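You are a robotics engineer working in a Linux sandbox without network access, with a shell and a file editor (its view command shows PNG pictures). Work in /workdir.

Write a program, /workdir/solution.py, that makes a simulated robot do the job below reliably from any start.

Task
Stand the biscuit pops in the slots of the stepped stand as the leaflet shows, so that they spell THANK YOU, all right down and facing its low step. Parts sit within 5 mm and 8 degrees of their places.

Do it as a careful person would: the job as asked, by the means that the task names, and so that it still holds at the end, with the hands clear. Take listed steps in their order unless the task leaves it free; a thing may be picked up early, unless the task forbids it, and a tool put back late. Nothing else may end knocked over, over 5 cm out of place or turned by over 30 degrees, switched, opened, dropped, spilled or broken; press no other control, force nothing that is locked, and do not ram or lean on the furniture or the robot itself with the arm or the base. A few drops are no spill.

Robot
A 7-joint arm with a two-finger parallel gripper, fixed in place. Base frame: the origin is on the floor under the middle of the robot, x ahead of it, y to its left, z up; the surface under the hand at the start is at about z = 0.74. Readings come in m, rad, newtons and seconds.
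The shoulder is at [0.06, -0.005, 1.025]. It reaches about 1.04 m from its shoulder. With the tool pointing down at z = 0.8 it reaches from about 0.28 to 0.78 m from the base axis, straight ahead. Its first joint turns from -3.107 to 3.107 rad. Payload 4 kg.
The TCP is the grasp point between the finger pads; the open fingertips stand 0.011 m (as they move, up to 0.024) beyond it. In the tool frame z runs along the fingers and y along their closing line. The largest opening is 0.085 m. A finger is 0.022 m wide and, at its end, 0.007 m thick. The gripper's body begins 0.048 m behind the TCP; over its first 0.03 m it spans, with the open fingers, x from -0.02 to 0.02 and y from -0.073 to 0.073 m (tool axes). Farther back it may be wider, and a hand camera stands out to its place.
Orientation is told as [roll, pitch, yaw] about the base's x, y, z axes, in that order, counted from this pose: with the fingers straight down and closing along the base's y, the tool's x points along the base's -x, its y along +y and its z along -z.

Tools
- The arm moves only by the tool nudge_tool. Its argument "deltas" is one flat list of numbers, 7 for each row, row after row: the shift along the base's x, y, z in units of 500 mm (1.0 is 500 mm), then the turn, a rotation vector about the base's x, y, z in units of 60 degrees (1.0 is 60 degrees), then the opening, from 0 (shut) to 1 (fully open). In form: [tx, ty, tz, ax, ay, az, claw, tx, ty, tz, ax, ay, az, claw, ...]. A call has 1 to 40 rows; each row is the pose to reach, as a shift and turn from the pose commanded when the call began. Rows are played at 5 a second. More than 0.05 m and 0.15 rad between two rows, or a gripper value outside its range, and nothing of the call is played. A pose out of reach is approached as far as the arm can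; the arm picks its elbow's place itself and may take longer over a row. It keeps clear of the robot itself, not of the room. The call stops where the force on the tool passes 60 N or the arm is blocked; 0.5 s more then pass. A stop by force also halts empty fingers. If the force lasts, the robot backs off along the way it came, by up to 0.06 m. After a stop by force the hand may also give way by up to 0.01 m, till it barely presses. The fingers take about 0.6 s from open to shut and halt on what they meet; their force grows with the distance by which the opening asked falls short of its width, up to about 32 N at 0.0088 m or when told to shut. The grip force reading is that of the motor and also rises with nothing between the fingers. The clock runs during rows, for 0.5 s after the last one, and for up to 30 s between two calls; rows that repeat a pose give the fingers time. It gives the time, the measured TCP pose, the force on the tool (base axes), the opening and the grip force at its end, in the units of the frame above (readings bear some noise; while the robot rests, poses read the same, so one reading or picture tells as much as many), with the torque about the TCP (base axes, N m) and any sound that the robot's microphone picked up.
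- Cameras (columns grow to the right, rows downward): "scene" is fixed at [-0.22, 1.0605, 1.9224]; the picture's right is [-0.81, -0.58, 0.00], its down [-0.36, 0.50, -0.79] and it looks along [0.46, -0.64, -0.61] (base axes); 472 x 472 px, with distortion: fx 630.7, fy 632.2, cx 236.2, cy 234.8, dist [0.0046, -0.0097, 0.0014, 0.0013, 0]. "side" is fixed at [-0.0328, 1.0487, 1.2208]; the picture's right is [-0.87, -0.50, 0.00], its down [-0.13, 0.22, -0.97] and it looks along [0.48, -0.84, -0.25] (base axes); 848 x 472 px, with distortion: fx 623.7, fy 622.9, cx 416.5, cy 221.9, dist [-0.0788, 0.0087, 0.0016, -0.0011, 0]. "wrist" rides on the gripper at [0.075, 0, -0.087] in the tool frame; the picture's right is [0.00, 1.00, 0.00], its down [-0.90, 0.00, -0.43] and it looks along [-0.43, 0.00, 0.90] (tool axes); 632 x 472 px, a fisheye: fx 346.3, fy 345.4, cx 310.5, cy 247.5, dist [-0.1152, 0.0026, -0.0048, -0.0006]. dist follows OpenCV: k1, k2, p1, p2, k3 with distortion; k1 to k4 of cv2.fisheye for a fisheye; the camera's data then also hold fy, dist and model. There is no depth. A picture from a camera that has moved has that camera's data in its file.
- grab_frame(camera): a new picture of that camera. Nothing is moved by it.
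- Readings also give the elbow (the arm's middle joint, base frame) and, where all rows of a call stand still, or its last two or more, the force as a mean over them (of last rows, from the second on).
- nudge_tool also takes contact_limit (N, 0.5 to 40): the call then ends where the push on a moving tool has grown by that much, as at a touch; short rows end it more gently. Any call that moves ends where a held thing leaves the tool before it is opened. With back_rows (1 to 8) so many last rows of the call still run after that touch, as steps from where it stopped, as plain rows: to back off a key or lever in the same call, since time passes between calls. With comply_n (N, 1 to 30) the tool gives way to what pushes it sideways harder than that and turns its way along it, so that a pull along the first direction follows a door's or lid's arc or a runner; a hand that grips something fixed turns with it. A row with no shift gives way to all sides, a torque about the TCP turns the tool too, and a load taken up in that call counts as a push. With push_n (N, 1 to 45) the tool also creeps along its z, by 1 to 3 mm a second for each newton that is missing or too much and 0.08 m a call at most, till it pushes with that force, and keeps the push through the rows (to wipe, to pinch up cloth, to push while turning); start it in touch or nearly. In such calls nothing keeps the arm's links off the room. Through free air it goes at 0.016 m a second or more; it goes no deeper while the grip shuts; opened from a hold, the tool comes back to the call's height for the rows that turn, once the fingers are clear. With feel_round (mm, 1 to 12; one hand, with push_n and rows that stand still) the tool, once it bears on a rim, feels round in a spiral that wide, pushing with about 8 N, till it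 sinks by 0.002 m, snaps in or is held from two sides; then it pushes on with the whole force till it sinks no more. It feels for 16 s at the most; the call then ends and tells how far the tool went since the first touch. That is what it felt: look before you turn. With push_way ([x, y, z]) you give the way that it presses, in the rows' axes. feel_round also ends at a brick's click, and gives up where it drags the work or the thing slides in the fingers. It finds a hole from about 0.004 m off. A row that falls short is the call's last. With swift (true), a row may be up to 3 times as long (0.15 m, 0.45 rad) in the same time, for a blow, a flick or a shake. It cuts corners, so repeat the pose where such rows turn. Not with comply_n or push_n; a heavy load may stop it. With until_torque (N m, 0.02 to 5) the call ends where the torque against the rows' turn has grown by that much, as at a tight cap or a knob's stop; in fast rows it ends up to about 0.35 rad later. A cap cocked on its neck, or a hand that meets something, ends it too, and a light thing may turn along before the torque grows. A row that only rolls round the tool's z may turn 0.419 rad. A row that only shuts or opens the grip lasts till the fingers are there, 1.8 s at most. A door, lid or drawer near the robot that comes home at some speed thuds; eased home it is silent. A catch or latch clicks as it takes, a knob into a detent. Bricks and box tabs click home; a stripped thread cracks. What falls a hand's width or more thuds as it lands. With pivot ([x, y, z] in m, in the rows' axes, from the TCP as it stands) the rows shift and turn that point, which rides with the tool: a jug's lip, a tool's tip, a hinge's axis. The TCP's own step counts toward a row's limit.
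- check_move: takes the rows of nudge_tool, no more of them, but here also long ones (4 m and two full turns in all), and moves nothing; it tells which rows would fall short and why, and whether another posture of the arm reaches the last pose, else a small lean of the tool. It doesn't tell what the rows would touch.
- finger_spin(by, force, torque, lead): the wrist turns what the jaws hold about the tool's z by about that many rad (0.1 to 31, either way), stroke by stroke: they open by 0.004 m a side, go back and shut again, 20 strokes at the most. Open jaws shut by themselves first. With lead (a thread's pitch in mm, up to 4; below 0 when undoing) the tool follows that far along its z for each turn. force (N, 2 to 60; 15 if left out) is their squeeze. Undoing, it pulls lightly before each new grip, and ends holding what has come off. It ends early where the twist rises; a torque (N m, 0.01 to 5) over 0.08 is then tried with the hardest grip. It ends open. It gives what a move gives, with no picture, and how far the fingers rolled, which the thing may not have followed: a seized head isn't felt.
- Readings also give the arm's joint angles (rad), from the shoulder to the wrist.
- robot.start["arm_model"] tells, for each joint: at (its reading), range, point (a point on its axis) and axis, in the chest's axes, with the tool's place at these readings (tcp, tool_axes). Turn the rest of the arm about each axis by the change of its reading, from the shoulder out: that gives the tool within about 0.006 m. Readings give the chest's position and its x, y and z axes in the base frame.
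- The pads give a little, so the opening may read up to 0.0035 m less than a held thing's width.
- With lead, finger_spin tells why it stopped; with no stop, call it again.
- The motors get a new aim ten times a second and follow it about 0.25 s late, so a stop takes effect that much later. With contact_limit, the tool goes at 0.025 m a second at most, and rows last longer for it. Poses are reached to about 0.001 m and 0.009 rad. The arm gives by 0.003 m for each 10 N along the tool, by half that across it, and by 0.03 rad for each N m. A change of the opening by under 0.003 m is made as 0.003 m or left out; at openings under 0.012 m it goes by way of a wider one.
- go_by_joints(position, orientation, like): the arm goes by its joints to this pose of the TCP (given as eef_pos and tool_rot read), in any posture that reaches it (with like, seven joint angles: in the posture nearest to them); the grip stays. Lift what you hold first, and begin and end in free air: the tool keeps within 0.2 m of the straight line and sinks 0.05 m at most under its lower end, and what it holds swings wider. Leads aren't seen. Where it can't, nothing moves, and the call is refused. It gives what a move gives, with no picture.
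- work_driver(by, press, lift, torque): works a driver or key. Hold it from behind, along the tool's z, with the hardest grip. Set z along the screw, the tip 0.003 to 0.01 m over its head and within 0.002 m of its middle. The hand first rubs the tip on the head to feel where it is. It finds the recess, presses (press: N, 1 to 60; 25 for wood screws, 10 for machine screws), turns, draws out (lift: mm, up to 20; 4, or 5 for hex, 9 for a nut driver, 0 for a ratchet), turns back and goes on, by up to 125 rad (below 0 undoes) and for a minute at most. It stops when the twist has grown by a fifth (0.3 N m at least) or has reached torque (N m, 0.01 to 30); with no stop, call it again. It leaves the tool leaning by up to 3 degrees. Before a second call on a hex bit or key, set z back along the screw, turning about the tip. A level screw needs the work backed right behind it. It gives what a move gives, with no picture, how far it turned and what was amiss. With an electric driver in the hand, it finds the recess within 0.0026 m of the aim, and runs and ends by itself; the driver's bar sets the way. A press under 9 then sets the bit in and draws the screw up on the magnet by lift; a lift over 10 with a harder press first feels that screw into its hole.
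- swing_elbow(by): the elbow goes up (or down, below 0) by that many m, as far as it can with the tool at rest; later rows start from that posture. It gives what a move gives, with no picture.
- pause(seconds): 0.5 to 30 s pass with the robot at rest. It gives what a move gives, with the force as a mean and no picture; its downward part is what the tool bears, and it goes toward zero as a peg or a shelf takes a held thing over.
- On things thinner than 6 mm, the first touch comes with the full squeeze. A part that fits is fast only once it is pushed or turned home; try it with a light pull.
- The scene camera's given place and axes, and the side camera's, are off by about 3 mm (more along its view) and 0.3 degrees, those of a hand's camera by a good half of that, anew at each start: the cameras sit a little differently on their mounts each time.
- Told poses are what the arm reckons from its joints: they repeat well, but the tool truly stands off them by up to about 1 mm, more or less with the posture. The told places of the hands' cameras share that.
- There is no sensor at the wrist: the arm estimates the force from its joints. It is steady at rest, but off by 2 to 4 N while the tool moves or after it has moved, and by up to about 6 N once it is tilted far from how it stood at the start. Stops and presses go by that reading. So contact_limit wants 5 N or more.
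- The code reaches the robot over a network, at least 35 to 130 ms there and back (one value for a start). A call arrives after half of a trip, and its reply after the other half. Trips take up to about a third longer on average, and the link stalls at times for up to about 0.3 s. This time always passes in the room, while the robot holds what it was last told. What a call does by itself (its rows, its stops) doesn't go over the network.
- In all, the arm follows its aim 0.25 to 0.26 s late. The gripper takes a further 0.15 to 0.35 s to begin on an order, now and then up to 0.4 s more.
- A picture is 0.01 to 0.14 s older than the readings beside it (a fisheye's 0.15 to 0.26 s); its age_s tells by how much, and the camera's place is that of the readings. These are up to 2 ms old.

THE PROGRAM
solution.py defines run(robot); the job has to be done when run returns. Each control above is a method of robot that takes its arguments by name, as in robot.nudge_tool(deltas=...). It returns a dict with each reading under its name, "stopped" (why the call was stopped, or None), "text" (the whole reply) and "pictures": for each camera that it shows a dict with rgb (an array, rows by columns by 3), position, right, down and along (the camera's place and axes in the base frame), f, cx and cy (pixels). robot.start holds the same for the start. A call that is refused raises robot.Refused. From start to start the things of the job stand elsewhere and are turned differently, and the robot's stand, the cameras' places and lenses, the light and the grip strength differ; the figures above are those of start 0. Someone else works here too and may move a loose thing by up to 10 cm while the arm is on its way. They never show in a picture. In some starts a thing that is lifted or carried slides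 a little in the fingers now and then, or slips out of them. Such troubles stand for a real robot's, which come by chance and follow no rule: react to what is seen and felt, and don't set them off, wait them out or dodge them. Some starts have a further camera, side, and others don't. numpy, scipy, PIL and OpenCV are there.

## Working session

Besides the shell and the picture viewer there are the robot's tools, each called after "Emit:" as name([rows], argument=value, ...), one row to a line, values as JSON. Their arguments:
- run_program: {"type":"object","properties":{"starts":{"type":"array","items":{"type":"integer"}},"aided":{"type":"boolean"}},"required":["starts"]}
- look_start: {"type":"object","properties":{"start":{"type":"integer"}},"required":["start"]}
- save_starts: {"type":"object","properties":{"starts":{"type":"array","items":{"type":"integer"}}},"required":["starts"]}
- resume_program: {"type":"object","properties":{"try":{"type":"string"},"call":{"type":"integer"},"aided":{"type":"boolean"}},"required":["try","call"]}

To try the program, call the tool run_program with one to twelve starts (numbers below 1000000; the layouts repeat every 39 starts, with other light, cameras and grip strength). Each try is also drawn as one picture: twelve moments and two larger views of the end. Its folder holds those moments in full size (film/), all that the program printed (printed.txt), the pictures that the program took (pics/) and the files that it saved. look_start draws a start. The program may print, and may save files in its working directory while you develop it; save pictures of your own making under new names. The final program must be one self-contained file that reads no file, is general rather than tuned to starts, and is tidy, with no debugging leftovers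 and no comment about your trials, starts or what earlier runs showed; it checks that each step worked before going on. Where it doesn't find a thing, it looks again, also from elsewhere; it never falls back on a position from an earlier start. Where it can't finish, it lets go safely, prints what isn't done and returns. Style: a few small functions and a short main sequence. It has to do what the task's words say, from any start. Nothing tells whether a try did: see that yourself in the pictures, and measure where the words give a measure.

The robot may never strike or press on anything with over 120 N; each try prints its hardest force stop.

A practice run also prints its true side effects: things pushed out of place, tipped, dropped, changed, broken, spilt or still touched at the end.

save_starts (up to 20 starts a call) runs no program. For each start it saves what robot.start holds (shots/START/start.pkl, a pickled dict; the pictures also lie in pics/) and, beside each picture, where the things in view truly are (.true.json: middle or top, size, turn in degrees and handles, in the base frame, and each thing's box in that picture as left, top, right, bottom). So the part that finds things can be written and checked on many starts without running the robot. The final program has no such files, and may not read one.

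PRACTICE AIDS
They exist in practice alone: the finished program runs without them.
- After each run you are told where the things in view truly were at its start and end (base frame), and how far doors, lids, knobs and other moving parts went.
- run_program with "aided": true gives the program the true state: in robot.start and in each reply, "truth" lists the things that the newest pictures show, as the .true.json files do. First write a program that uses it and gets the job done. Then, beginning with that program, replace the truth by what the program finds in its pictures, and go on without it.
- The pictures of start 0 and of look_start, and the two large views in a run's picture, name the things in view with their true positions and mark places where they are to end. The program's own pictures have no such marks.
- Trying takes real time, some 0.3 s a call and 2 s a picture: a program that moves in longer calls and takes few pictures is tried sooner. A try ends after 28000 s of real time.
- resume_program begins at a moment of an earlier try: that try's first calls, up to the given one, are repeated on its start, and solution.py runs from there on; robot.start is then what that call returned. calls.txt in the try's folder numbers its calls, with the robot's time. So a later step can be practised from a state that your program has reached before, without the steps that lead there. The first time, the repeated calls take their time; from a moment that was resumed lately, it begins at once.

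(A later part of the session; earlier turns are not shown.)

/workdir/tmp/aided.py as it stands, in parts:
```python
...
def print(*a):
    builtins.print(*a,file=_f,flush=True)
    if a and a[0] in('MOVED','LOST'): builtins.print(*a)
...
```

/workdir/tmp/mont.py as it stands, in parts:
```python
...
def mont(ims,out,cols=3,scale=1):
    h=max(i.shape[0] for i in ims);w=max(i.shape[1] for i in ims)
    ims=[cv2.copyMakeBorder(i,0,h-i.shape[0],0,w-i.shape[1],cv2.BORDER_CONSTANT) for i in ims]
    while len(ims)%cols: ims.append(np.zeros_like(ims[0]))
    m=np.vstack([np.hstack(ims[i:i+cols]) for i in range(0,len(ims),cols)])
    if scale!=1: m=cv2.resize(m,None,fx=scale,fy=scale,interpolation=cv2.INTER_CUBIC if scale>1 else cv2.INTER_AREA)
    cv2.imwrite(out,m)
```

```bash
cd /workdir; cat > tmp/slips.py <<'E'
import sys,re,glob,numpy as np
for f in sorted(glob.glob(sys.argv[1]+'/out.txt')):
    print(f); ref={}; G=[]
    for l in open(f):
        m=re.match(r'\s+inhand (\w+) (\w+) \[(.*)\] tilt (\d+) o (.*)',l)
        if m:
            v=np.array(m[3].split(),float)
            if m[1]=='grip': ref[m[2]]=v
            elif m[1]!='placed' and (np.linalg.norm(v-ref[m[2]])>2 or int(m[4])>2): print('   ',l.strip(),'from',ref[m[2]])
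        if l.startswith('   grip'): G.append(l.split()[1][-1]+':'+l.split()[3])
        if 'False' in l or 'STOP' in l or 'out of reach' in l: print('   ',l.strip()[:150])
    print('   ',*G)
E
python3 tmp/slips.py 'runs/008*'
```

```text
runs/008_start16/out.txt
    inhand carry flower [-12.    0.2 -56.2] tilt 1 o 0.0094 from [ -9.6  -0.1 -53.1]
    inhand pre flower [-11.8   0.3 -55.9] tilt 1 o 0.0094 from [ -9.6  -0.1 -53.1]
    STOP time: 176.8
    inhand carry a [ 219.3  -66.3 -204.4] tilt 89 o 0.0043 from [ -0.6   0.3 -54.1]
    inhand pre a [ 482.8  -76.4 -177.4] tilt 90 o 0.0043 from [ -0.6   0.3 -54.1]
    inhand carry heartL [  0.2   0.  -57.5] tilt 0 o 0.0094 from [  0.5  -0.  -55.2]
    inhand carry y [  1.1  -0.1 -54.1] tilt 4 o 0.0108 from [  0.4   0.4 -54.4]
    inhand pre y [  0.8  -0.5 -54.7] tilt 4 o 0.0108 from [  0.4   0.4 -54.4]
    inhand pre o [  0.9  -0.1 -59.1] tilt 1 o 0.0108 from [  0.4  -0.6 -53.6]
    inhand carry heartR [ -4.9  -0.  -61. ] tilt 0 o 0.0094 from [ -4.1   0.  -54.8]
    inhand pre heartR [ -4.7  -0.3 -60.7] tilt 0 o 0.0094 from [ -4.1   0.  -54.8]
    4:12.4 4:13.5 4:12.5 4:15.7 4:15.9 4:16.0 4:21.6 4:15.8 5:14.2 4:16.6 4:16.5 4:16.7 6:14.3
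runs/008_start17/out.txt
    inhand carry t [ -0.   -0.8 -60.5] tilt 1 o 0.0109 from [ -0.3  -0.5 -54.2]
    inhand pre t [  0.2  -0.8 -59.9] tilt 1 o 0.0109 from [ -0.3  -0.5 -54.2]
    inhand carry heartR [  0.1  -0.2 -59.2] tilt 1 o 0.009 from [  0.6  -0.2 -54.5]
    inhand pre heartR [ -0.6  -0.3 -58.6] tilt 1 o 0.009 from [  0.6  -0.2 -54.5]
    7:21.1 6:21.9 6:21.0 7:17.5 6:18.6 7:18.6 7:18.5 7:18.7 5:16.4 7:18.0 7:18.0 6:18.8 6:22.7
runs/008_start2/out.txt
    6:26.6 7:23.4 6:15.1 7:17.0 7:16.7 7:16.0 7:15.8 7:16.1 5:20.7 7:16.4 7:15.7 7:17.1 5:16.6
runs/008_start3/out.txt
    STOP time: 10.0
    out of reach, approached as far as the arm can: row 15 (row 15: joint 1, 7 at its end (1 is at the shoulder); short by 0.006 m and 0.052 rad)
    STOP time: 11.2
    out of reach, approached as far as the arm can: row 3 (row 3: joint 1 at its end (1 is at the shoulder); short by 0.005 m and 0.105 rad)
    STOP time: 12.0
    out of reach, approached as far as the arm can: row 1 (row 1: joint 1 at its end (1 is at the shoulder); short by 0.024 m and 0.105 rad)
    STOP time: 12.8
    out of reach, approached as far as the arm can: row 1 (row 1: joint 1 at its end (1 is at the shoulder); short by 0.007 m and 0.017 rad)
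    STOP time: 19.1
    out of reach, approached as far as the arm can: row 1 (row 1: joint 1 at its end (1 is at the shoulder); short by 0.008 m and 0.035 rad)
    STOP time: 19.9
    out of reach, approached as far as the arm can: row 1 (row 1: joint 1 at its end (1 is at the shoulder); short by 0.016 m and 0.087 rad)
    inhand carry teddyL [ -10.8  -24.  -131.6] tilt 2 o 0.0056 from [ -13.2  -25.2 -133.3]
    inhand pre teddyL [ 249.5   55.9 -170. ] tilt 2 o 0.0056 from [ -13.2  -25.2 -133.3]
    STOP time: 84.8
    out of reach, approached as far as the arm can: row 3 (row 3: joint 1, 7 at its end (1 is at the shoulder); short by 0.004 m and 0.035 rad)
    STOP time: 190.3
    out of reach, approached as far as the arm can: row 1 (row 1: joint 1 at its end (1 is at the shoulder); short by 0.006 m and 0.035 rad)
    STOP time: 191.1
    out of reach, approached as far as the arm can: row 1 (row 1: joint 1 at its end (1 is at the shoulder); short by 0.007 m and 0.07 rad)
    STOP time: 191.9
    out of reach, approached as far as the arm can: row 1 (row 1: joint 1 at its end (1 is at the shoulder); short by 0.013 m and 0.052 rad)
    STOP time: 192.7
    out of reach, approached as far as the arm can: row 1 (row 1: joint 1 at its end (1 is at the shoulder); short by 0.007 m and 0.017 rad)
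    STOP time: 199.5
    out of reach, approached as far as the arm can: row 1 (row 1: joint 1 at its end (1 is at the shoulder); short by 0.007 m and 0.035 rad)
    STOP time: 200.3
    out of reach, approached as far as the arm can: row 1 (row 1: joint 1 at its end (1 is at the shoulder); short by 0.015 m and 0.105 rad)
    inhand carry k [  10.2  -43.6 -158.7] tilt 2 o 0.0031 from [   8.2  -47.6 -161.8]
    inhand pre k [ 477.4   12.9 -196. ] tilt 2 o 0.0031 from [   8.2  -47.6 -161.8]
    STOP time: 208.0
    out of reach, approached as far as the arm can: row 15 (row 15: joint 1, 7 at its end (1 is at the shoulder); short by 0.037 m and 0.087 rad)
    STOP time: 209.5
    out of reach, approached as far as the arm can: row 3 (row 3: joint 1 at its end (1 is at the shoulder); short by 0.009 m and 0.052 rad)
    STOP time: 210.3
    out of reach, approached as far as the arm can: row 1 (row 1: joint 1 at its end (1 is at the shoulder); short by 0.027 m and 0.052 rad)
    STOP time: 211.1
    out of reach, approached as far as the arm can: row 1 (row 1: joint 1 at its end (1 is at the shoulder); short by 0.007 m and 0.017 rad)
    STOP time: 217.6
    out of reach, approached as far as the arm can: row 1 (row 1: joint 1 at its end (1 is at the shoulder); short by 0.01 m and 0.017 rad)
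    STOP time: 218.3
    out of reach, approached as far as the arm can: row 1 (row 1: joint 1 at its end (1 is at the shoulder); short by 0.027 m and 0.07 rad)
    inhand pre heartL [247.1  35.7 -89.2] tilt 2 o 0.0048 from [  15.3  -49.7 -134. ]
    STOP time: 260.2
    out of reach, approached as far as the arm can: row 2 (row 2: joint 1 at its end (1 is at the shoulder); short by 0.031 m and 0.0 rad)
    STOP time: 261.2
    out of reach, approached as far as the arm can: row 1 (row 1: joint 1 at its end (1 is at the shoulder); short by 0.006 m and 0.0 rad)
    STOP time: 267.4
    out of reach, approached as far as the arm can: row 1 (row 1: joint 1 at its end (1 is at the shoulder); short by 0.007 m and 0.0 rad)
    STOP time: 268.2
    out of reach, approached as far as the arm can: row 1 (row 1: joint 1 at its end (1 is at the shoulder); short by 0.027 m and 0.017 rad)
    inhand carry o [  3.5 -22.2 -98.3] tilt 2 o 0.0048 from [  1.5 -23.4 -90.9]
    inhand pre o [273.5 -45.1 -87.2] tilt 2 o 0.0048 from [  1.5 -23.4 -90.9]
    STOP time: 275.0
    out of reach, approached as far as the arm can: row 11 (row 11: joint 1, 7 at its end (1 is at the shoulder); short by 0.021 m and 0.07 rad)
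    4:0.0 6:22.2 6:23.6 7:17.7 7:18.0 7:19.4 7:18.4 4:0.0 4:0.1 7:17.7 4:0.1 7:18.8 7:21.4
runs/008_start33/out.txt
    7:24.6 7:23.1 6:16.2 7:21.6 7:22.7 7:22.2 7:21.0 7:20.7 7:25.1 7:20.9 7:20.0 7:19.9 7:24.7
runs/008_start35/out.txt
    inhand carry teddyL [ -6.3   0.8 -57. ] tilt 1 o 0.0087 from [ -5.3   0.4 -53.2]
    inhand pre teddyL [ -6.6   0.1 -56.9] tilt 1 o 0.0087 from [ -5.3   0.4 -53.2]
    7:18.7 6:19.5 6:19.4 7:15.2 7:16.0 7:15.4 7:15.5 7:15.8 5:14.4 7:16.1 7:15.9 7:16.1 5:14.4
runs/008_start4/out.txt
    STOP time: 34.9
    out of reach, approached as far as the arm can: row 4 (row 4: joint 1, 7 at its end (1 is at the shoulder); short by 0.012 m and 0.07 rad)
    STOP time: 36.1
    out of reach, approached as far as the arm can: row 3 (row 3: joint 1 at its end (1 is at the shoulder); short by 0.005 m and 0.105 rad)
    STOP time: 36.9
    out of reach, approached as far as the arm can: row 1 (row 1: joint 1 at its end (1 is at the shoulder); short by 0.025 m and 0.087 rad)
    STOP time: 37.8
    out of reach, approached as far as the arm can: row 1 (row 1: joint 1 at its end (1 is at the shoulder); short by 0.007 m and 0.017 rad)
    STOP time: 44.3
    out of reach, approached as far as the arm can: row 1 (row 1: joint 1 at its end (1 is at the shoulder); short by 0.007 m and 0.017 rad)
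    STOP time: 45.1
    out of reach, approached as far as the arm can: row 1 (row 1: joint 1 at its end (1 is at the shoulder); short by 0.023 m and 0.122 rad)
    inhand carry flower [  -0.4   29.7 -134.5] tilt 2 o 0.0052 from [  -1.8   31.7 -137.6]
    inhand pre flower [ 361.    42.5 -167.4] tilt 2 o 0.0052 from [  -1.8   31.7 -137.6]
    STOP time: 52.1
    out of reach, approached as far as the arm can: row 11 (row 11: joint 1, 7 at its end (1 is at the shoulder); short by 0.033 m and 0.122 rad)
    STOP time: 159.9
    out of reach, approached as far as the arm can: row 10 (row 10: joint 1, 7 at its end (1 is at the shoulder); short by 0.021 m and 0.07 rad)
    STOP time: 242.1
    out of reach, approached as far as the arm can: row 5 (row 5: joint 1, 7 at its end (1 is at the shoulder); short by 0.014 m and 0.122 rad)
    STOP time: 323.9
    out of reach, approached as far as the arm can: row 5 (row 5: joint 1, 7 at its end (1 is at the shoulder); short by 0.016 m and 0.14 rad)
    STOP time: 329.3
    out of reach, approached as far as the arm can: row 2 (row 2: joint 1 at its end (1 is at the shoulder); short by 0.01 m and 0.0 rad)
    STOP time: 335.7
    out of reach, approached as far as the arm can: row 1 (row 1: joint 1 at its end (1 is at the shoulder); short by 0.009 m and 0.017 rad)
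    inhand carry heartR [  69.1  188.5 -167.1] tilt 2 o 0.0056 from [  1.3  -0.6 -74.7]
    inhand pre heartR [194.1 138.1 -88.4] tilt 2 o 0.0056 from [  1.3  -0.6 -74.7]
    7:25.7 4:0.1 6:27.6 7:23.7 7:24.8 7:24.2 7:23.7 7:23.1 7:25.7 7:23.5 7:24.5 7:21.6 4:0.0
runs/008_start5/out.txt
    6:18.5 6:18.4 4:13.2 5:17.2 6:15.6 6:15.6 6:15.4 6:15.1 4:13.9 6:15.3 6:15.7 6:15.4 5:19.0
runs/008_start6/out.txt
    inhand carry teddyL [ -3.4   0.8 -58. ] tilt 1 o 0.0092 from [ -2.2   0.6 -53.7]
    inhand pre teddyL [ -2.8   0.7 -58.3] tilt 1 o 0.0092 from [ -2.2   0.6 -53.7]
    inhand carry o [  0.    0.5 -59.2] tilt 1 o 0.0108 from [ -0.4   1.2 -53.7]
    inhand pre o [  0.9   0.  -58.4] tilt 1 o 0.0108 from [ -0.4   1.2 -53.7]
    7:15.4 5:14.5 5:14.5 6:14.1 6:14.3 5:18.8 5:18.2 5:18.5 4:14.5 5:18.5 6:14.7 6:14.4 6:16.3
runs/008_start7/out.txt
    7:18.6 6:20.8 5:15.0 7:16.0 7:16.8 7:16.6 7:16.4 7:16.5 6:20.2 7:15.7 7:16.7 7:15.7 6:20.0
```

```bash
cd /workdir; grep -n -A34 "^a side" runs/008_start16/out.txt | cut -c1-220; grep -A3 "^y side" -A12 runs/008_start16/out.txt | cut -c1-200; python3 -c "
import pickle
for s in range(40):
    d=pickle.load(open(f'shots/{s}/start.pkl','rb')); print(s,d['joint angles'],d['arm_model']['point'][1],d['chest position'],d['pictures']['scene']['position'],d['pictures']['wrist']['f'])
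" | cut -c1-160| awk 'NR<=24'
cat > tmp/load.py <<'E'
import pickle,cv2,glob,numpy as np
def load(d):
    L=pickle.load(open(d+'/log.pkl','rb'))
    for e in L: e['cam']['rgb']=cv2.imdecode(e['cam']['rgb'],1)
    return L
def bgr(e): return np.ascontiguousarray(e['cam']['rgb'][...,::-1])
E
python3 -c "
import sys;sys.path.insert(0,'tmp')
from load import *;from mont import mont
L=load('runs/008_start16')
mont([bgr(e) for e in L if e['tag'] in('overview','front a','edge a','grip a','carry a','lost','front n','pre y','pre o')],'tmp/a.png')"
```

```text
72:a side -1 tilt 0.0
73-   front t 164.1 p [0.6153, -0.3301, 0.9264] e [ 0.2 -1.6 -0.1  1.  -0.  -1.8] F [-2.0, 0.9, 0.4] o 0.0299 0.1 [-0.831, 0.642, -0.183, 1.557, -0.536, 0.543, 2.683]
74-   edge t 167.2 p [0.6884, -0.2956, 0.878] e [ 0.4 -0.6  0.  -3.5  3.6 -1.4] F [0.1, -0.4, -0.9] o 0.0299 0.1 [-0.408, 1.129, 0.143, 0.497, -0.124, 1.522, 2.168]
75-   down t 168.8 p [0.6889, -0.2956, 0.8482] e [-0.1 -0.7  0.2 -3.2  1.6 -1.4] F [-1.6, -1.5, -0.7] o 0.0299 0.0 [-0.407, 1.143, 0.138, 0.559, -0.122, 1.443, 2.171]
76-   grip 0.004 0.0108 16.0
77-   inhand grip a [ -0.6   0.3 -54.1] tilt 1 o 0.0108
78-STOP time: 176.8
79-eef_pos: [0.5769, -0.3088, 0.9529]
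80-tool_rot: [0.002, -0.003, -1.45]
81-force: [-0.6, -0.8, 0.9]
82-wrist_torque: [0.23, -0.06, -0.02]
83-opening: 0.0043
84-grip_force: 0.2
85-joint angles: [-0.471, 0.771, 0.157, 1.009, -0.11, 1.367, 2.297]
86-elbow: [0.3189, -0.1381, 1.326]
87-joints allow a turn about the tool's z of: [5.76, -0.873]
88-chest position: [0.0, -0.0, 1.0247]
89-chest axes: [[1.0, 0.0, 0.0001], [0.0, 1.0, 0.0], [-0.0001, 0.0, 1.0]]
90-heard: thud, thud
91-stopped in row 5: the held thing left the tool; the commanded pose is now the measured one [ 0.47  -0.177  0.96   0.     0.     4.677]
92-   inhand carry a [ 219.3  -66.3 -204.4] tilt 89 o 0.0043
93-   pre t 179.8 p [0.6288, -0.0581, 0.9213] e [-0.2  0.5 -0.7 -3.9  2.1  3.7] F [-0.2, 0.1, -1.2] o 0.0043 0.2 [-0.03, 0.719, 0.141, 1.211, -0.096, 1.218, 1.709]
94-   inhand pre a [ 482.8  -76.4 -177.4] tilt 90 o 0.0043
95-LOST a
96-{'name': 'letter a biscuit pop', 'centre': [0.537, -0.539, 0.746], 'size': [0.044, 0.011, 0.096], 'yaw': -23.0, 'tilt': 90, 'foot_top_z': [0.74, 0.751]}
97-n side -1 tilt 0.0
98-   front t 183.5 p [0.5497, -0.425, 0.9269] e [-0.4 -0.5  0.4  1.6  5.  -0.8] F [0.1, -0.3, 0.3] o 0.0302 0.0 [-0.991, 0.684, -0.096, 1.456, -0.634, 0.728, 2.92]
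99-   edge t 186.6 p [0.6229, -0.3909, 0.878] e [-0.1  0.1  0.   5.   0.6 -3.4] F [-0.9, 0.6, -0.6] o 0.0302 0.0 [-0.56, 1.091, 0.199, 0.583, -0.18, 1.48, 2.36]
100-   down t 188.1 p [0.6238, -0.3911, 0.8474] e [-0.2 -0.2 -0.6  3.   0.4 -3.4] F [-0.9, -0.6, 1.5] o 0.0302 0.1 [-0.559, 1.11, 0.192, 0.637, -0.178, 1.407, 2.363]
101-   grip 0.004 0.0101 21.6
102-   inhand grip n [ -0.1   0.2 -54.8] tilt 1 o 0.0101
103-   inhand carry n [ -0.6   0.6 -54.8] tilt 1 o 0.0104
104-   pre t 199.7 p [0.627, -0.1125, 0.9217] e [-0.1  0.  -0.3  3.1  1.9  1.7] F [0.4, 1.7, -0.2] o 0.0104 13.0 [-0.101, 0.737, 0.197, 1.182, -0.143, 1.237, 1.834]
105-   inhand pre n [ -0.3   0.1 -54.7] tilt 1 o 0.0104
106-   mouth t 201.0 p [0.6371, -0.1133, 0.9164] e [-0.   0.1  0.7  3.1  1.9  3.7] F [-1.1, -0.1, -0.2] o 0.0104 13.8 [-0.103, 0.766, 0.194, 1.143, -0.145, 1.246, 1.829]
y side -1 tilt 0.0
   front t 276.6 p [0.5355, -0.307, 0.9267] e [-0.6 -0.5  0.2  1.1 -4.   1.8] F [-1.2, -0.1, -0.4] o 0.0302 0.1 [-1.11, 0.541, -0.447, 1.815, -0.463, 0.421, 2.73]
   edge t 279.7 p [0.6088, -0.273, 0.8778] e [-0.2  0.  -0.2  5.   0.6  3.6] F [-1.5, 1.5, -0.4] o 0.0302 0.1 [-0.478, 0.864, -0.026, 1.066, 0.017, 1.215, 2.15]
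   down t 281.2 p [0.6105, -0.2728, 0.8481] e [0.5 0.1 0.1 5.  0.6 3.6] F [-1.6, -0.1, 1.3] o 0.0302 0.0 [-0.478, 0.897, -0.03, 1.1, 0.019, 1.147, 2.149]
   grip 0.004 0.0108 16.6
   inhand grip y [  0.4   0.4 -54.4] tilt 4 o 0.0108
   inhand carry y [  1.1  -0.1 -54.1] tilt 4 o 0.0108
   pre t 293.3 p [0.5814, -0.0031, 0.8827] e [ 0.5 -0.2  0.7 -2.1 -1.9  4.7] F [-0.3, 0.7, -0.1] o 0.0108 16.3 [-0.045, 0.653, -0.063, 1.48, 0.047, 1.007, 1.511]
   inhand pre y [  0.8  -0.5 -54.7] tilt 4 o 0.0108
   mouth t 294.6 p [0.5914, -0.003, 0.8768] e [ 0.1 -0.7  0.1 -2.   0.1  4.7] F [-1.1, 1.6, 0.9] o 0.0108 15.9 [-0.044, 0.681, -0.061, 1.447, 0.047, 1.014, 1.51]
   in True t 296.6 p [0.5912, -0.0023, 0.8676] e [-0.1  0.   0.9  0.   0.   4.7] F [-1.1, 1.3, 1.8] o 0.0108 16.1 [-0.044, 0.695, -0.063, 1.457, 0.047, 0.993, 1.51]
   down True t 298.2 p [0.5909, -0.0026, 0.853] e [-0.4 -0.3  0.3 -2.   0.1  2.7] F [-1.4, 0.3, 0.5] o 0.0108 16.4 [-0.044, 0.712, -0.063, 1.475, 0.052, 0.956, 1.506]
   inhand placed y [ -0.7  -2.1 -87.4] tilt 4 o 0.018
0 [-0.005, 0.208, 0.305, 1.442, -0.063, 1.503, -2.833] [0.06, -0.0054, 0.0] [0.0001, -0.0002, 1.025] [-0.22    1.0605  1.9224] 346.3
1 [-0.506, 0.279, -1.042, 1.475, 0.239, 1.524, 2.611] [0.0574, -0.0047, 0.0] [-0.0, 0.0001, 1.0248] [ 0.1081 -0.4688  1.5563] 346.3
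2 [-0.447, 0.271, -0.991, 1.632, 0.232, 1.363, 2.566] [0.0577, -0.0048, 0.0] [0.0, -0.0002, 1.0247] [ 0.1775 -0.4996  1.5946] 346.3
3 [2.241, -0.757, 1.48, 1.663, 0.754, 1.566, 2.34] [0.0642, 0.0033, 0.0] [0.0001, 0.0001, 1.0249] [ 0.2877 -0.5514  1.6055] 346.3
4 [-2.407, -0.696, -1.372, 1.593, -0.686, 1.681, -2.138] [0.0564, 0.004, 0.0] [0.0002, -0.0, 1.0249] [0.1579 0.6717 1.5489] 346.3
5 [-0.417, 0.468, 0.367, 1.34, -0.164, 1.361, -2.356] [0.0578, -0.0049, 0.0] [0.0002, -0.0001, 1.0248] [0.2379 0.4507 1.671 ] 346.3
6 [0.771, 0.257, -0.073, 1.449, 0.017, 1.435, 2.295] [0.0637, -0.0039, 0.0] [0.0, 0.0001, 1.0249] [ 0.3252 -0.5046  1.6344] 346.3
7 [-0.377, 0.41, -1.094, 1.508, 0.365, 1.445, 2.414] [0.058, -0.005, 0.0] [-0.0001, -0.0, 1.0247] [0.4067 0.6547 1.644 ] 346.3
8 [0.204, 0.248, 0.744, 1.571, -0.169, 1.391, -2.587] [0.0611, -0.0053, 0.0] [-0.0001, 0.0001, 1.0248] [0.2226 0.7783 1.8753] 346.3
9 [0.874, 0.232, -0.049, 1.538, 0.012, 1.37, 2.217] [0.0641, -0.0034, 0.0] [0.0001, -0.0, 1.0249] [0.4549 0.7808 1.4387] 346.3
10 [0.002, 0.503, -0.677, 1.157, 0.307, 1.578, 2.529] [0.06, -0.0054, 0.0] [-0.0, 0.0001, 1.0248] [ 0.3405 -0.5154  1.6396] 346.3
11 [-0.276, 0.48, 0.503, 1.358, -0.229, 1.363, -2.365] [0.0585, -0.0052, 0.0] [0.0, -0.0001, 1.0248] [0.2434 0.6801 1.4846] 346.3
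12 [0.138, 0.36, 0.534, 1.443, -0.182, 1.388, -2.74] [0.0607, -0.0053, 0.0] [-0.0001, -0.0001, 1.0247] [0.1653 0.887  1.7294] 346.3
13 [-0.009, 0.321, -0.661, 1.597, 0.202, 1.297, 2.459] [0.06, -0.0054, 0.0] [0.0001, -0.0, 1.0247] [ 0.2163 -0.5105  1.6588] 346.3
14 [-0.199, 0.489, -0.848, 1.401, 0.365, 1.414, 2.496] [0.0589, -0.0053, 0.0] [0.0001, 0.0002, 1.0248] [-0.086   1.2476  1.7897] 346.3
15 [0.295, 0.286, -0.433, 1.407, 0.119, 1.475, 2.419] [0.0616, -0.0051, 0.0] [-0.0002, 0.0001, 1.0248] [ 0.3778 -0.4084  1.6711] 346.3
16 [0.564, 0.452, -0.115, 1.236, 0.051, 1.457, 2.468] [0.0629, -0.0045, 0.0] [0.0001, -0.0, 1.0247] [ 0.3356 -0.5133  1.6509] 346.3
17 [-0.255, 0.461, 0.539, 1.236, -0.23, 1.504, -2.377] [0.0586, -0.0052, 0.0] [0.0001, 0.0001, 1.0249] [0.1379 0.8939 1.763 ] 346.3
18 [0.278, 0.487, 0.738, 1.354, -0.325, 1.422, -2.691] [0.0615, -0.0052, 0.0] [0.0001, 0.0, 1.0247] [0.1904 0.5255 1.54  ] 346.3
19 [-0.883, 0.257, -0.007, 1.419, 0.002, 1.466, -2.265] [0.0558, -0.0034, 0.0] [0.0, 0.0001, 1.0249] [0.0149 0.406  1.9498] 346.3
20 [0.265, 0.471, -0.412, 1.241, 0.185, 1.464, 2.484] [0.0614, -0.0052, 0.0] [-0.0001, 0.0001, 1.0248] [ 0.1304 -0.393   1.5659] 346.3
21 [-0.283, 0.234, 0.463, 1.356, -0.105, 1.574, -2.409] [0.0585, -0.0052, 0.0] [-0.0, -0.0001, 1.0249] [0.2206 0.5501 1.5782] 346.3
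22 [-0.38, 0.41, -1.093, 1.515, 0.367, 1.438, 2.416] [0.058, -0.005, 0.0] [-0.0002, -0.0, 1.0248] [0.2882 0.6844 1.5671] 346.3
23 [-0.279, 0.234, 0.44, 1.414, -0.099, 1.517, -2.428] [0.0585, -0.0052, 0.0] [0.0002, -0.0002, 1.0249] [-0.0378  0.5531  1.3987] 346.3
```

View /workdir/tmp/a.png

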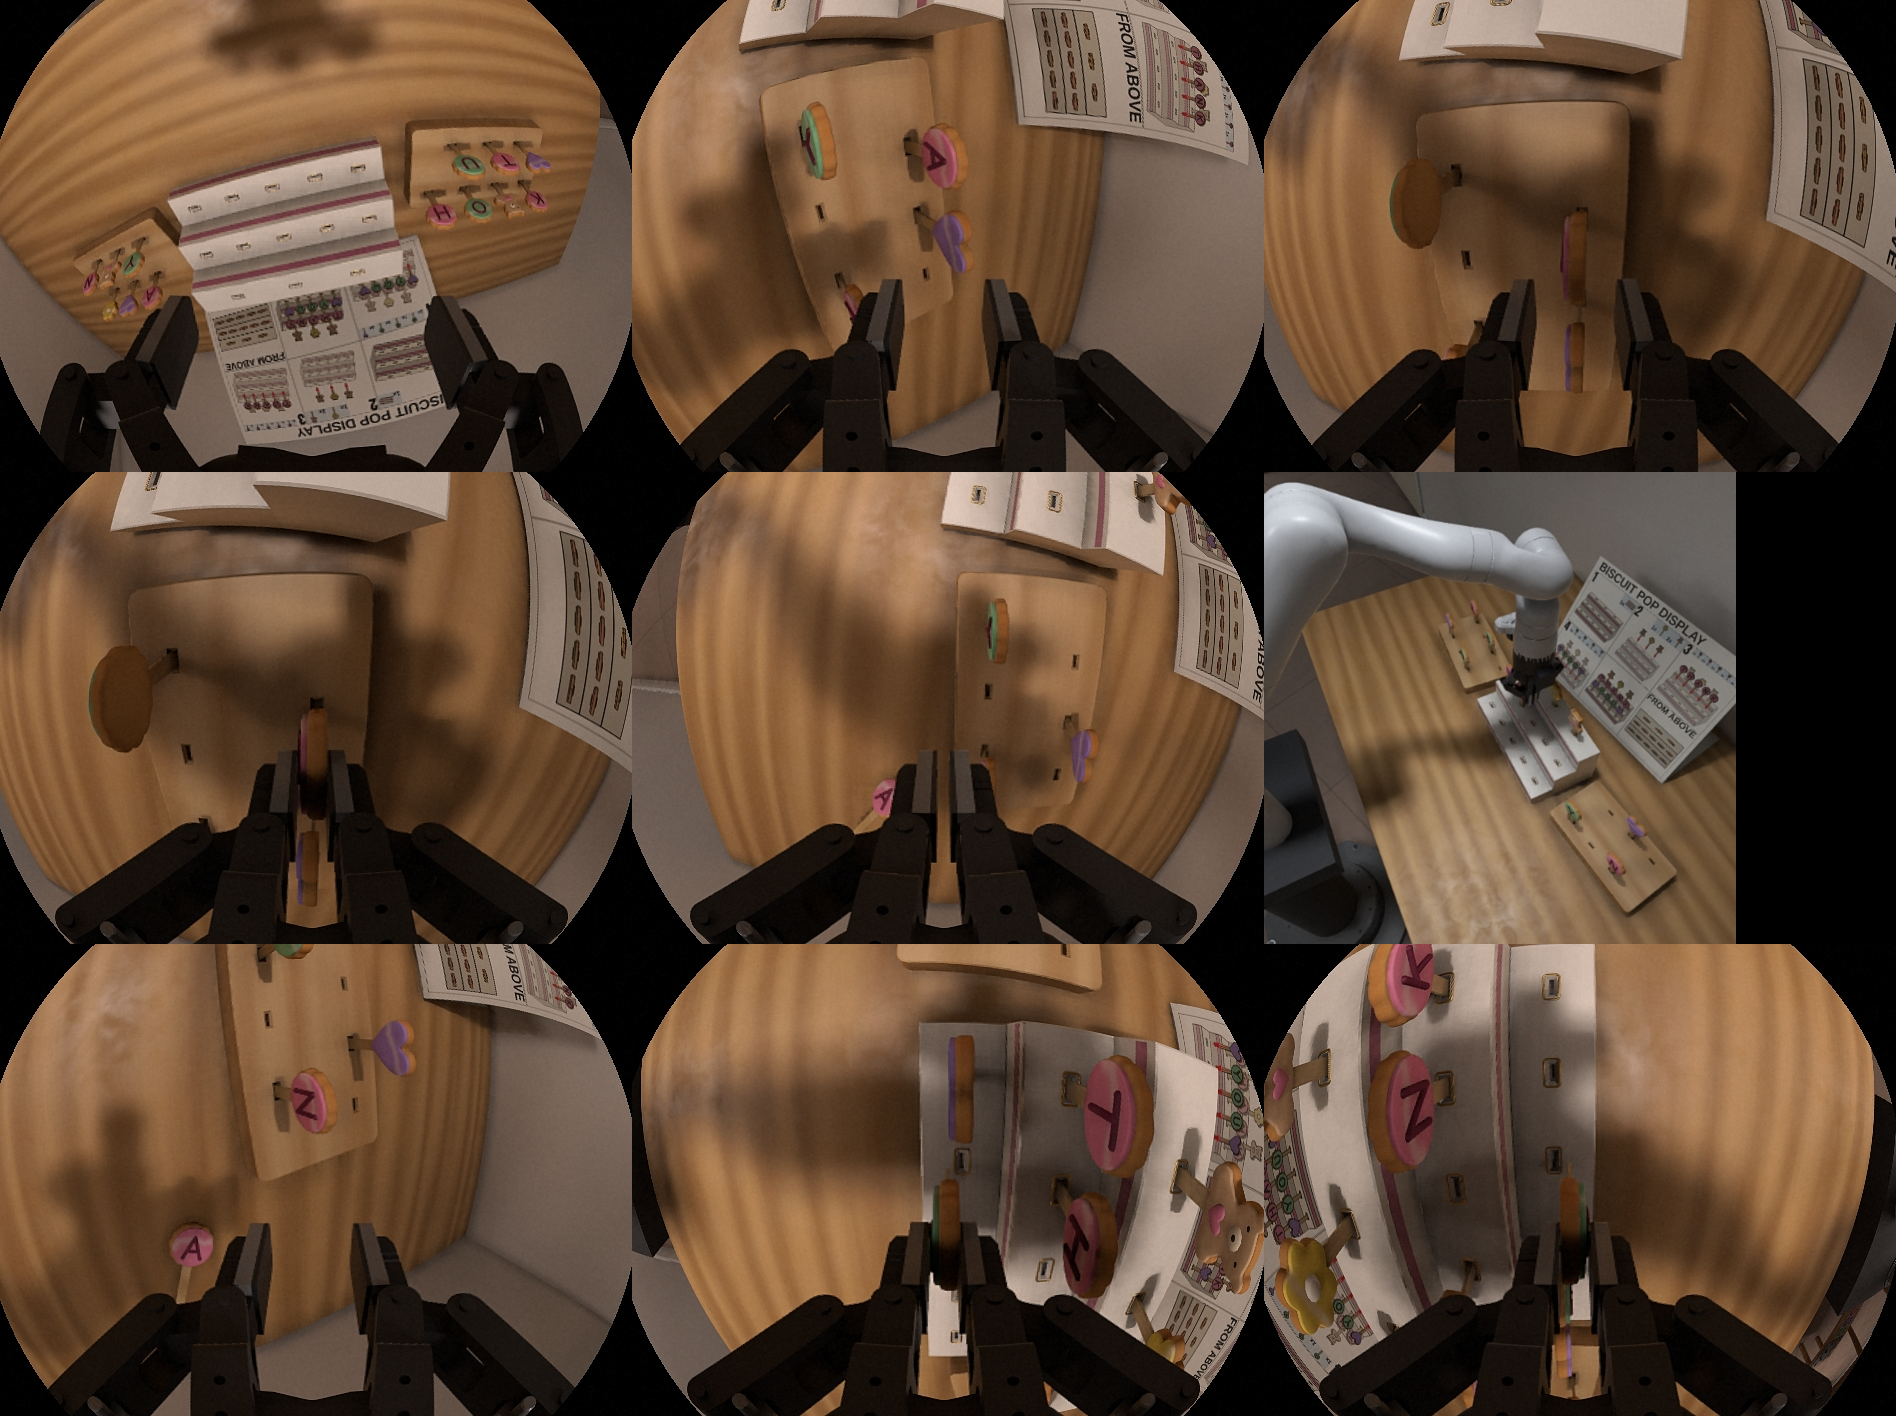

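```bash
cd /workdir; ls; ls tmp runs; cat tmp/aided.py
```

```text
pics
runs
shots
solution.py
start0
tmp
runs:
002_start1
004_start0
005_start0
006_start1
006_start30
007_start0
007_start1
007_start10
007_start13
008_start16
008_start17
008_start2
008_start3
008_start33
008_start35
008_start4
008_start5
008_start6
008_start7

tmp:
a.png
aided.py
aided_head.py
b.png
base.py
cam.py
load.py
m0.png
m1.png
mont.py
reach.py
slips.py
sum.py
sum2.py
t1.py
t2.py
import numpy as np, cv2, pickle
from scipy.spatial.transform import Rotation as Rot
import builtins
_f=open('out.txt','w')
def print(*a):
    builtins.print(*a,file=_f,flush=True)
    if a and a[0] in('MOVED','LOST'): builtins.print(*a)
UP=np.array([0,0,1.]); rad=np.radians
def back(h): return np.array([np.cos(h),np.sin(h),0])
def left(h): return np.array([-np.sin(h),np.cos(h),0])
def turn(pose): return Rot.from_rotvec([pose[3],pose[4],0])*Rot.from_rotvec([0,0,pose[5]])
def pose(p,lean,spin): return np.array([*p,lean[0],lean[1],spin])
class Arm:
    def __init__(s,robot):
        s.robot=robot; s.last=robot.start; s.gap=.085
        s.aim=np.array([0,0,0,0,0,0 if s.last['joint angles'][6]<0 else 2*np.pi]); s.aim=s.measured()
    def measured(s):
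        R=Rot.from_euler('xyz',s.last['tool_rot']); z=R.apply(UP); ax=np.cross(UP,z)
        lean=ax/max(np.linalg.norm(ax),1e-9)*np.arctan2(np.linalg.norm(ax),z[2])
        spin=(Rot.from_rotvec(-lean)*R).as_rotvec()[2]
        return pose(s.last['eef_pos'],lean,s.aim[5]+(spin-s.aim[5]+np.pi)%(2*np.pi)-np.pi)
    def go(s,*way,gap=None,step=.04,rest=1,**kw):
        if gap is not None: s.gap=gap
        rows=[];a=s.aim
        for b in way:
            n=int(np.ceil(max(np.linalg.norm(b[:3]-a[:3])/step,np.linalg.norm(b[3:]-a[3:])/.135,.01)))
            rows+=[a+(b-a)*(i+1)/n for i in range(n)]; a=b
        rows+=[a]*rest
        for i in range(0,len(rows),20):
            part=rows[i:i+20]
            d=[[*((r[:3]-s.aim[:3])/.5),*((turn(r)*turn(s.aim).inv()).as_rotvec()/rad(60)),s.gap/.085] for r in part]
            s.last=s.robot.nudge_tool(deltas=[float(x) for r in d for x in r],**kw)
            s.aim=part[-1]; m=s.measured()
            if s.last['stopped'] or np.linalg.norm(m[:3]-s.aim[:3])>.004:
                if 'changed by as much' not in str(s.last['stopped']): print('STOP',s.last['text'],s.aim.round(3))
                s.aim=m; return False
        return True
    def show(s,tag=''):
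        l=s.last; e=s.measured()-s.aim
        print('  ',tag,'t',l['time'],'p',l['eef_pos'],'e',(e*1e3).round(1),'F',l['force'],'o',l['opening'],l['grip_force'],l['joint angles'])
def hold(c,h,side,tilt,pitch=0):
    lean=(Rot.from_rotvec(-left(h)*pitch)*Rot.from_rotvec(back(h)*side*tilt)); z=lean.apply(UP)
    p=pose(c+.028*z,lean.as_rotvec(),h+np.pi-side*np.pi/2); return p
def reach(p): return np.linalg.norm(p[:3]+.3095*turn(p).apply(UP)-[.06,0,1.025])
def view(target,lean,spin,dist):
    p=pose([0,0,0],lean,spin);R=turn(p)
    p[:3]=target-R.apply([-.075,0,.087])-dist*R.apply([np.sin(.19),0,-np.cos(.19)]); return p
ROWS=[(.05,.85,['teddy','flower','teddy'],.08),(0,.81,list('thank'),.054),(-.05,.77,['heart','y','o','u','heart'],.054)]
def short(n): return n.replace(' biscuit pop','').replace('letter ','')
def run(robot):
    a=Arm(robot); log=[]; known={}
    def note(T,held=None):
        for t in T:
            n=short(t['name']); c=np.array(t['centre'])
            if n in('teddy','heart'):
                ks=[k for k in (n+'L',n+'R') if k in known]
                n=min(ks,key=lambda k:np.linalg.norm(np.array(known[k]['centre'])-c)) if len(ks)==2 else n+('L' if c[1]>T[0]['centre'][1] else 'R')
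                if held and held[:-1]==n[:-1] and np.linalg.norm(c-a.last['eef_pos'])<.09: n=held
            if n in known and n!=held and (np.linalg.norm(c-known[n]['centre'])>.008 or abs(t['yaw']-known[n]['yaw'])>4):
                print('MOVED',a.last['time'],n,known[n]['centre'],known[n]['yaw'],'->',t['centre'],t['yaw'],t['tilt'],'tcp',a.last['eef_pos'])
            known[n]=t
    def pic(tag,held=None,cam='wrist'):
        f=robot.grab_frame(camera=cam); note(f['truth'],held)
        c=dict(f['pictures'][cam]); c['rgb']=cv2.imencode('.png',c['rgb'])[1]
        log.append(dict(tag=tag,cam=c,state={k:v for k,v in a.last.items() if k not in('truth','pictures','arm_model')},truth=dict(known)))
        if held:
            R=turn(a.measured()); t=known[held]
            print('   inhand',tag,(R.inv().apply(np.array(t['centre'])-a.last['eef_pos'])*1e3).round(1),'tilt',t['tilt'],'o',a.last['opening'])
    note(robot.start['truth'])
    def job():
        sg=1 if a.aim[5]<3 else -1
        a.go(pose([.44,0,1.06],[0,-.4],np.pi-sg*rad(165))); a.show('over'); pic('overview')
        seen=set()
        for b,z,names,pitch in ROWS:
          for i,n in enumerate(names):
            if n in('teddy','heart'): n+='L' if i==0 else 'R'
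            for attempt in range(3):
                t=known[n];S=known['stepped stand'];H=rad(S['yaw']+90);h=rad(t['yaw']+90)
                side=1 if t['centre'][1]>S['centre'][1] else -1
                c=np.array([*t['centre'][:2],.82])
                slot=np.array([*S['centre'][:2],z])+back(H)*b+left(H)*pitch*((len(names)-1)/2-i)
                for tilt in rad(np.arange(0,31,2)):
                    if max(reach(hold(c+.03*UP,h,side,tilt)),reach(hold(c+.104*UP-.03*back(h),h,side,tilt)),reach(hold(slot+.084*UP,H,side,tilt)))<.722: break
                print(n,'side',side,'tilt',np.degrees(tilt).round())
                V=view(c,[0,-.6],np.pi-side*np.pi/2,.22)
                mid=a.aim.copy();mid[:3]=[.47,(a.aim[1]+V[1])/2,1.0];mid[3:5]=0;mid[5]=(a.aim[5]+V[5])/2
                a.go(mid,V,gap=.03); a.show('front'); pic('front '+n)
                if np.linalg.norm(np.array(known[n]['centre'][:2])-c[:2])>.004: continue
                a.go(hold(c+.06*UP-.07*back(h),h,side,tilt))
                if i==0: pic('graze '+n)
                a.go(hold(c+.03*UP,h,side,tilt)); a.show('edge');pic('edge '+n)
                if np.linalg.norm(np.array(known[n]['centre'][:2])-c[:2])>.004: continue
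                break
            c=c+.001*back(h)
            a.go(hold(c,h,side,tilt),step=.015); a.show('down')
            for g in (.007,.006,.005,.004):
                a.go(gap=g,rest=3)
                if a.last['grip_force']>14: break
            print('   grip',g,a.last['opening'],a.last['grip_force']); pic('grip '+n,n)
            P=hold(slot+.084*UP-.012*back(H),H,side,tilt)
            mid=P.copy();mid[:3]=[.47,a.aim[1]*.6,max(.96,P[2])]
            a.go(hold(c+.03*UP,h,side,tilt),step=.012,rest=0)
            a.go(hold(c+.104*UP-.03*back(h),h,side,tilt),hold(c+.104*UP-.13*back(h),h,side,tilt),mid); pic('carry '+n,n)
            a.go(hold(slot+.084*UP-.13*back(H),H,side,tilt),P); a.show('pre'); pic('pre '+n,n)
            if a.last['grip_force']<2:
                print('LOST',n); pic('lost',None,'scene'); print(known[n]); continue
            S=known['stepped stand'];H=rad(S['yaw']+90)
            slot=np.array([*S['centre'][:2],z])+back(H)*b+left(H)*pitch*((len(names)-1)/2-i)
            t=known[n]; off=np.array(t['centre'])-a.last['eef_pos']
            tip=np.array([*off[:2],t['foot_top_z'][0]-a.last['eef_pos'][2]])+back(H)*(.002 if len(n)==1 else .0013)
            Q=hold(slot,H,side,tilt);Q[:3]=slot-tip+.003*UP
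            a.go(Q,step=.01); a.show('mouth');pass
            Q=Q.copy();Q[2]-=.010; ok=a.go(Q,step=.0015,contact_limit=7,rest=0); a.show(f'in {ok}')
            Q=Q.copy();Q[2]-=.014
            if ok: ok=a.go(Q,step=.003,contact_limit=7,rest=0); a.show(f'down {ok}')
            a.go(gap=.018,rest=3); Q=a.aim.copy();Q[2]+=.03;a.go(Q,step=.015); pic('placed '+n,n); print('   ->',known[n]['centre'],known[n]['tilt'],slot.round(4))
            Q=Q.copy();Q[:3]+=-.1*back(H)+.03*UP;a.go(Q)
        S=known['stepped stand'];c=np.array([*S['centre'][:2],.86])
        a.go(view(c,[0,-.7],np.pi-side*rad(160),.25),gap=.085);pic('final')
    try: job()
    finally: pickle.dump(log,open('log.pkl','wb'))
```

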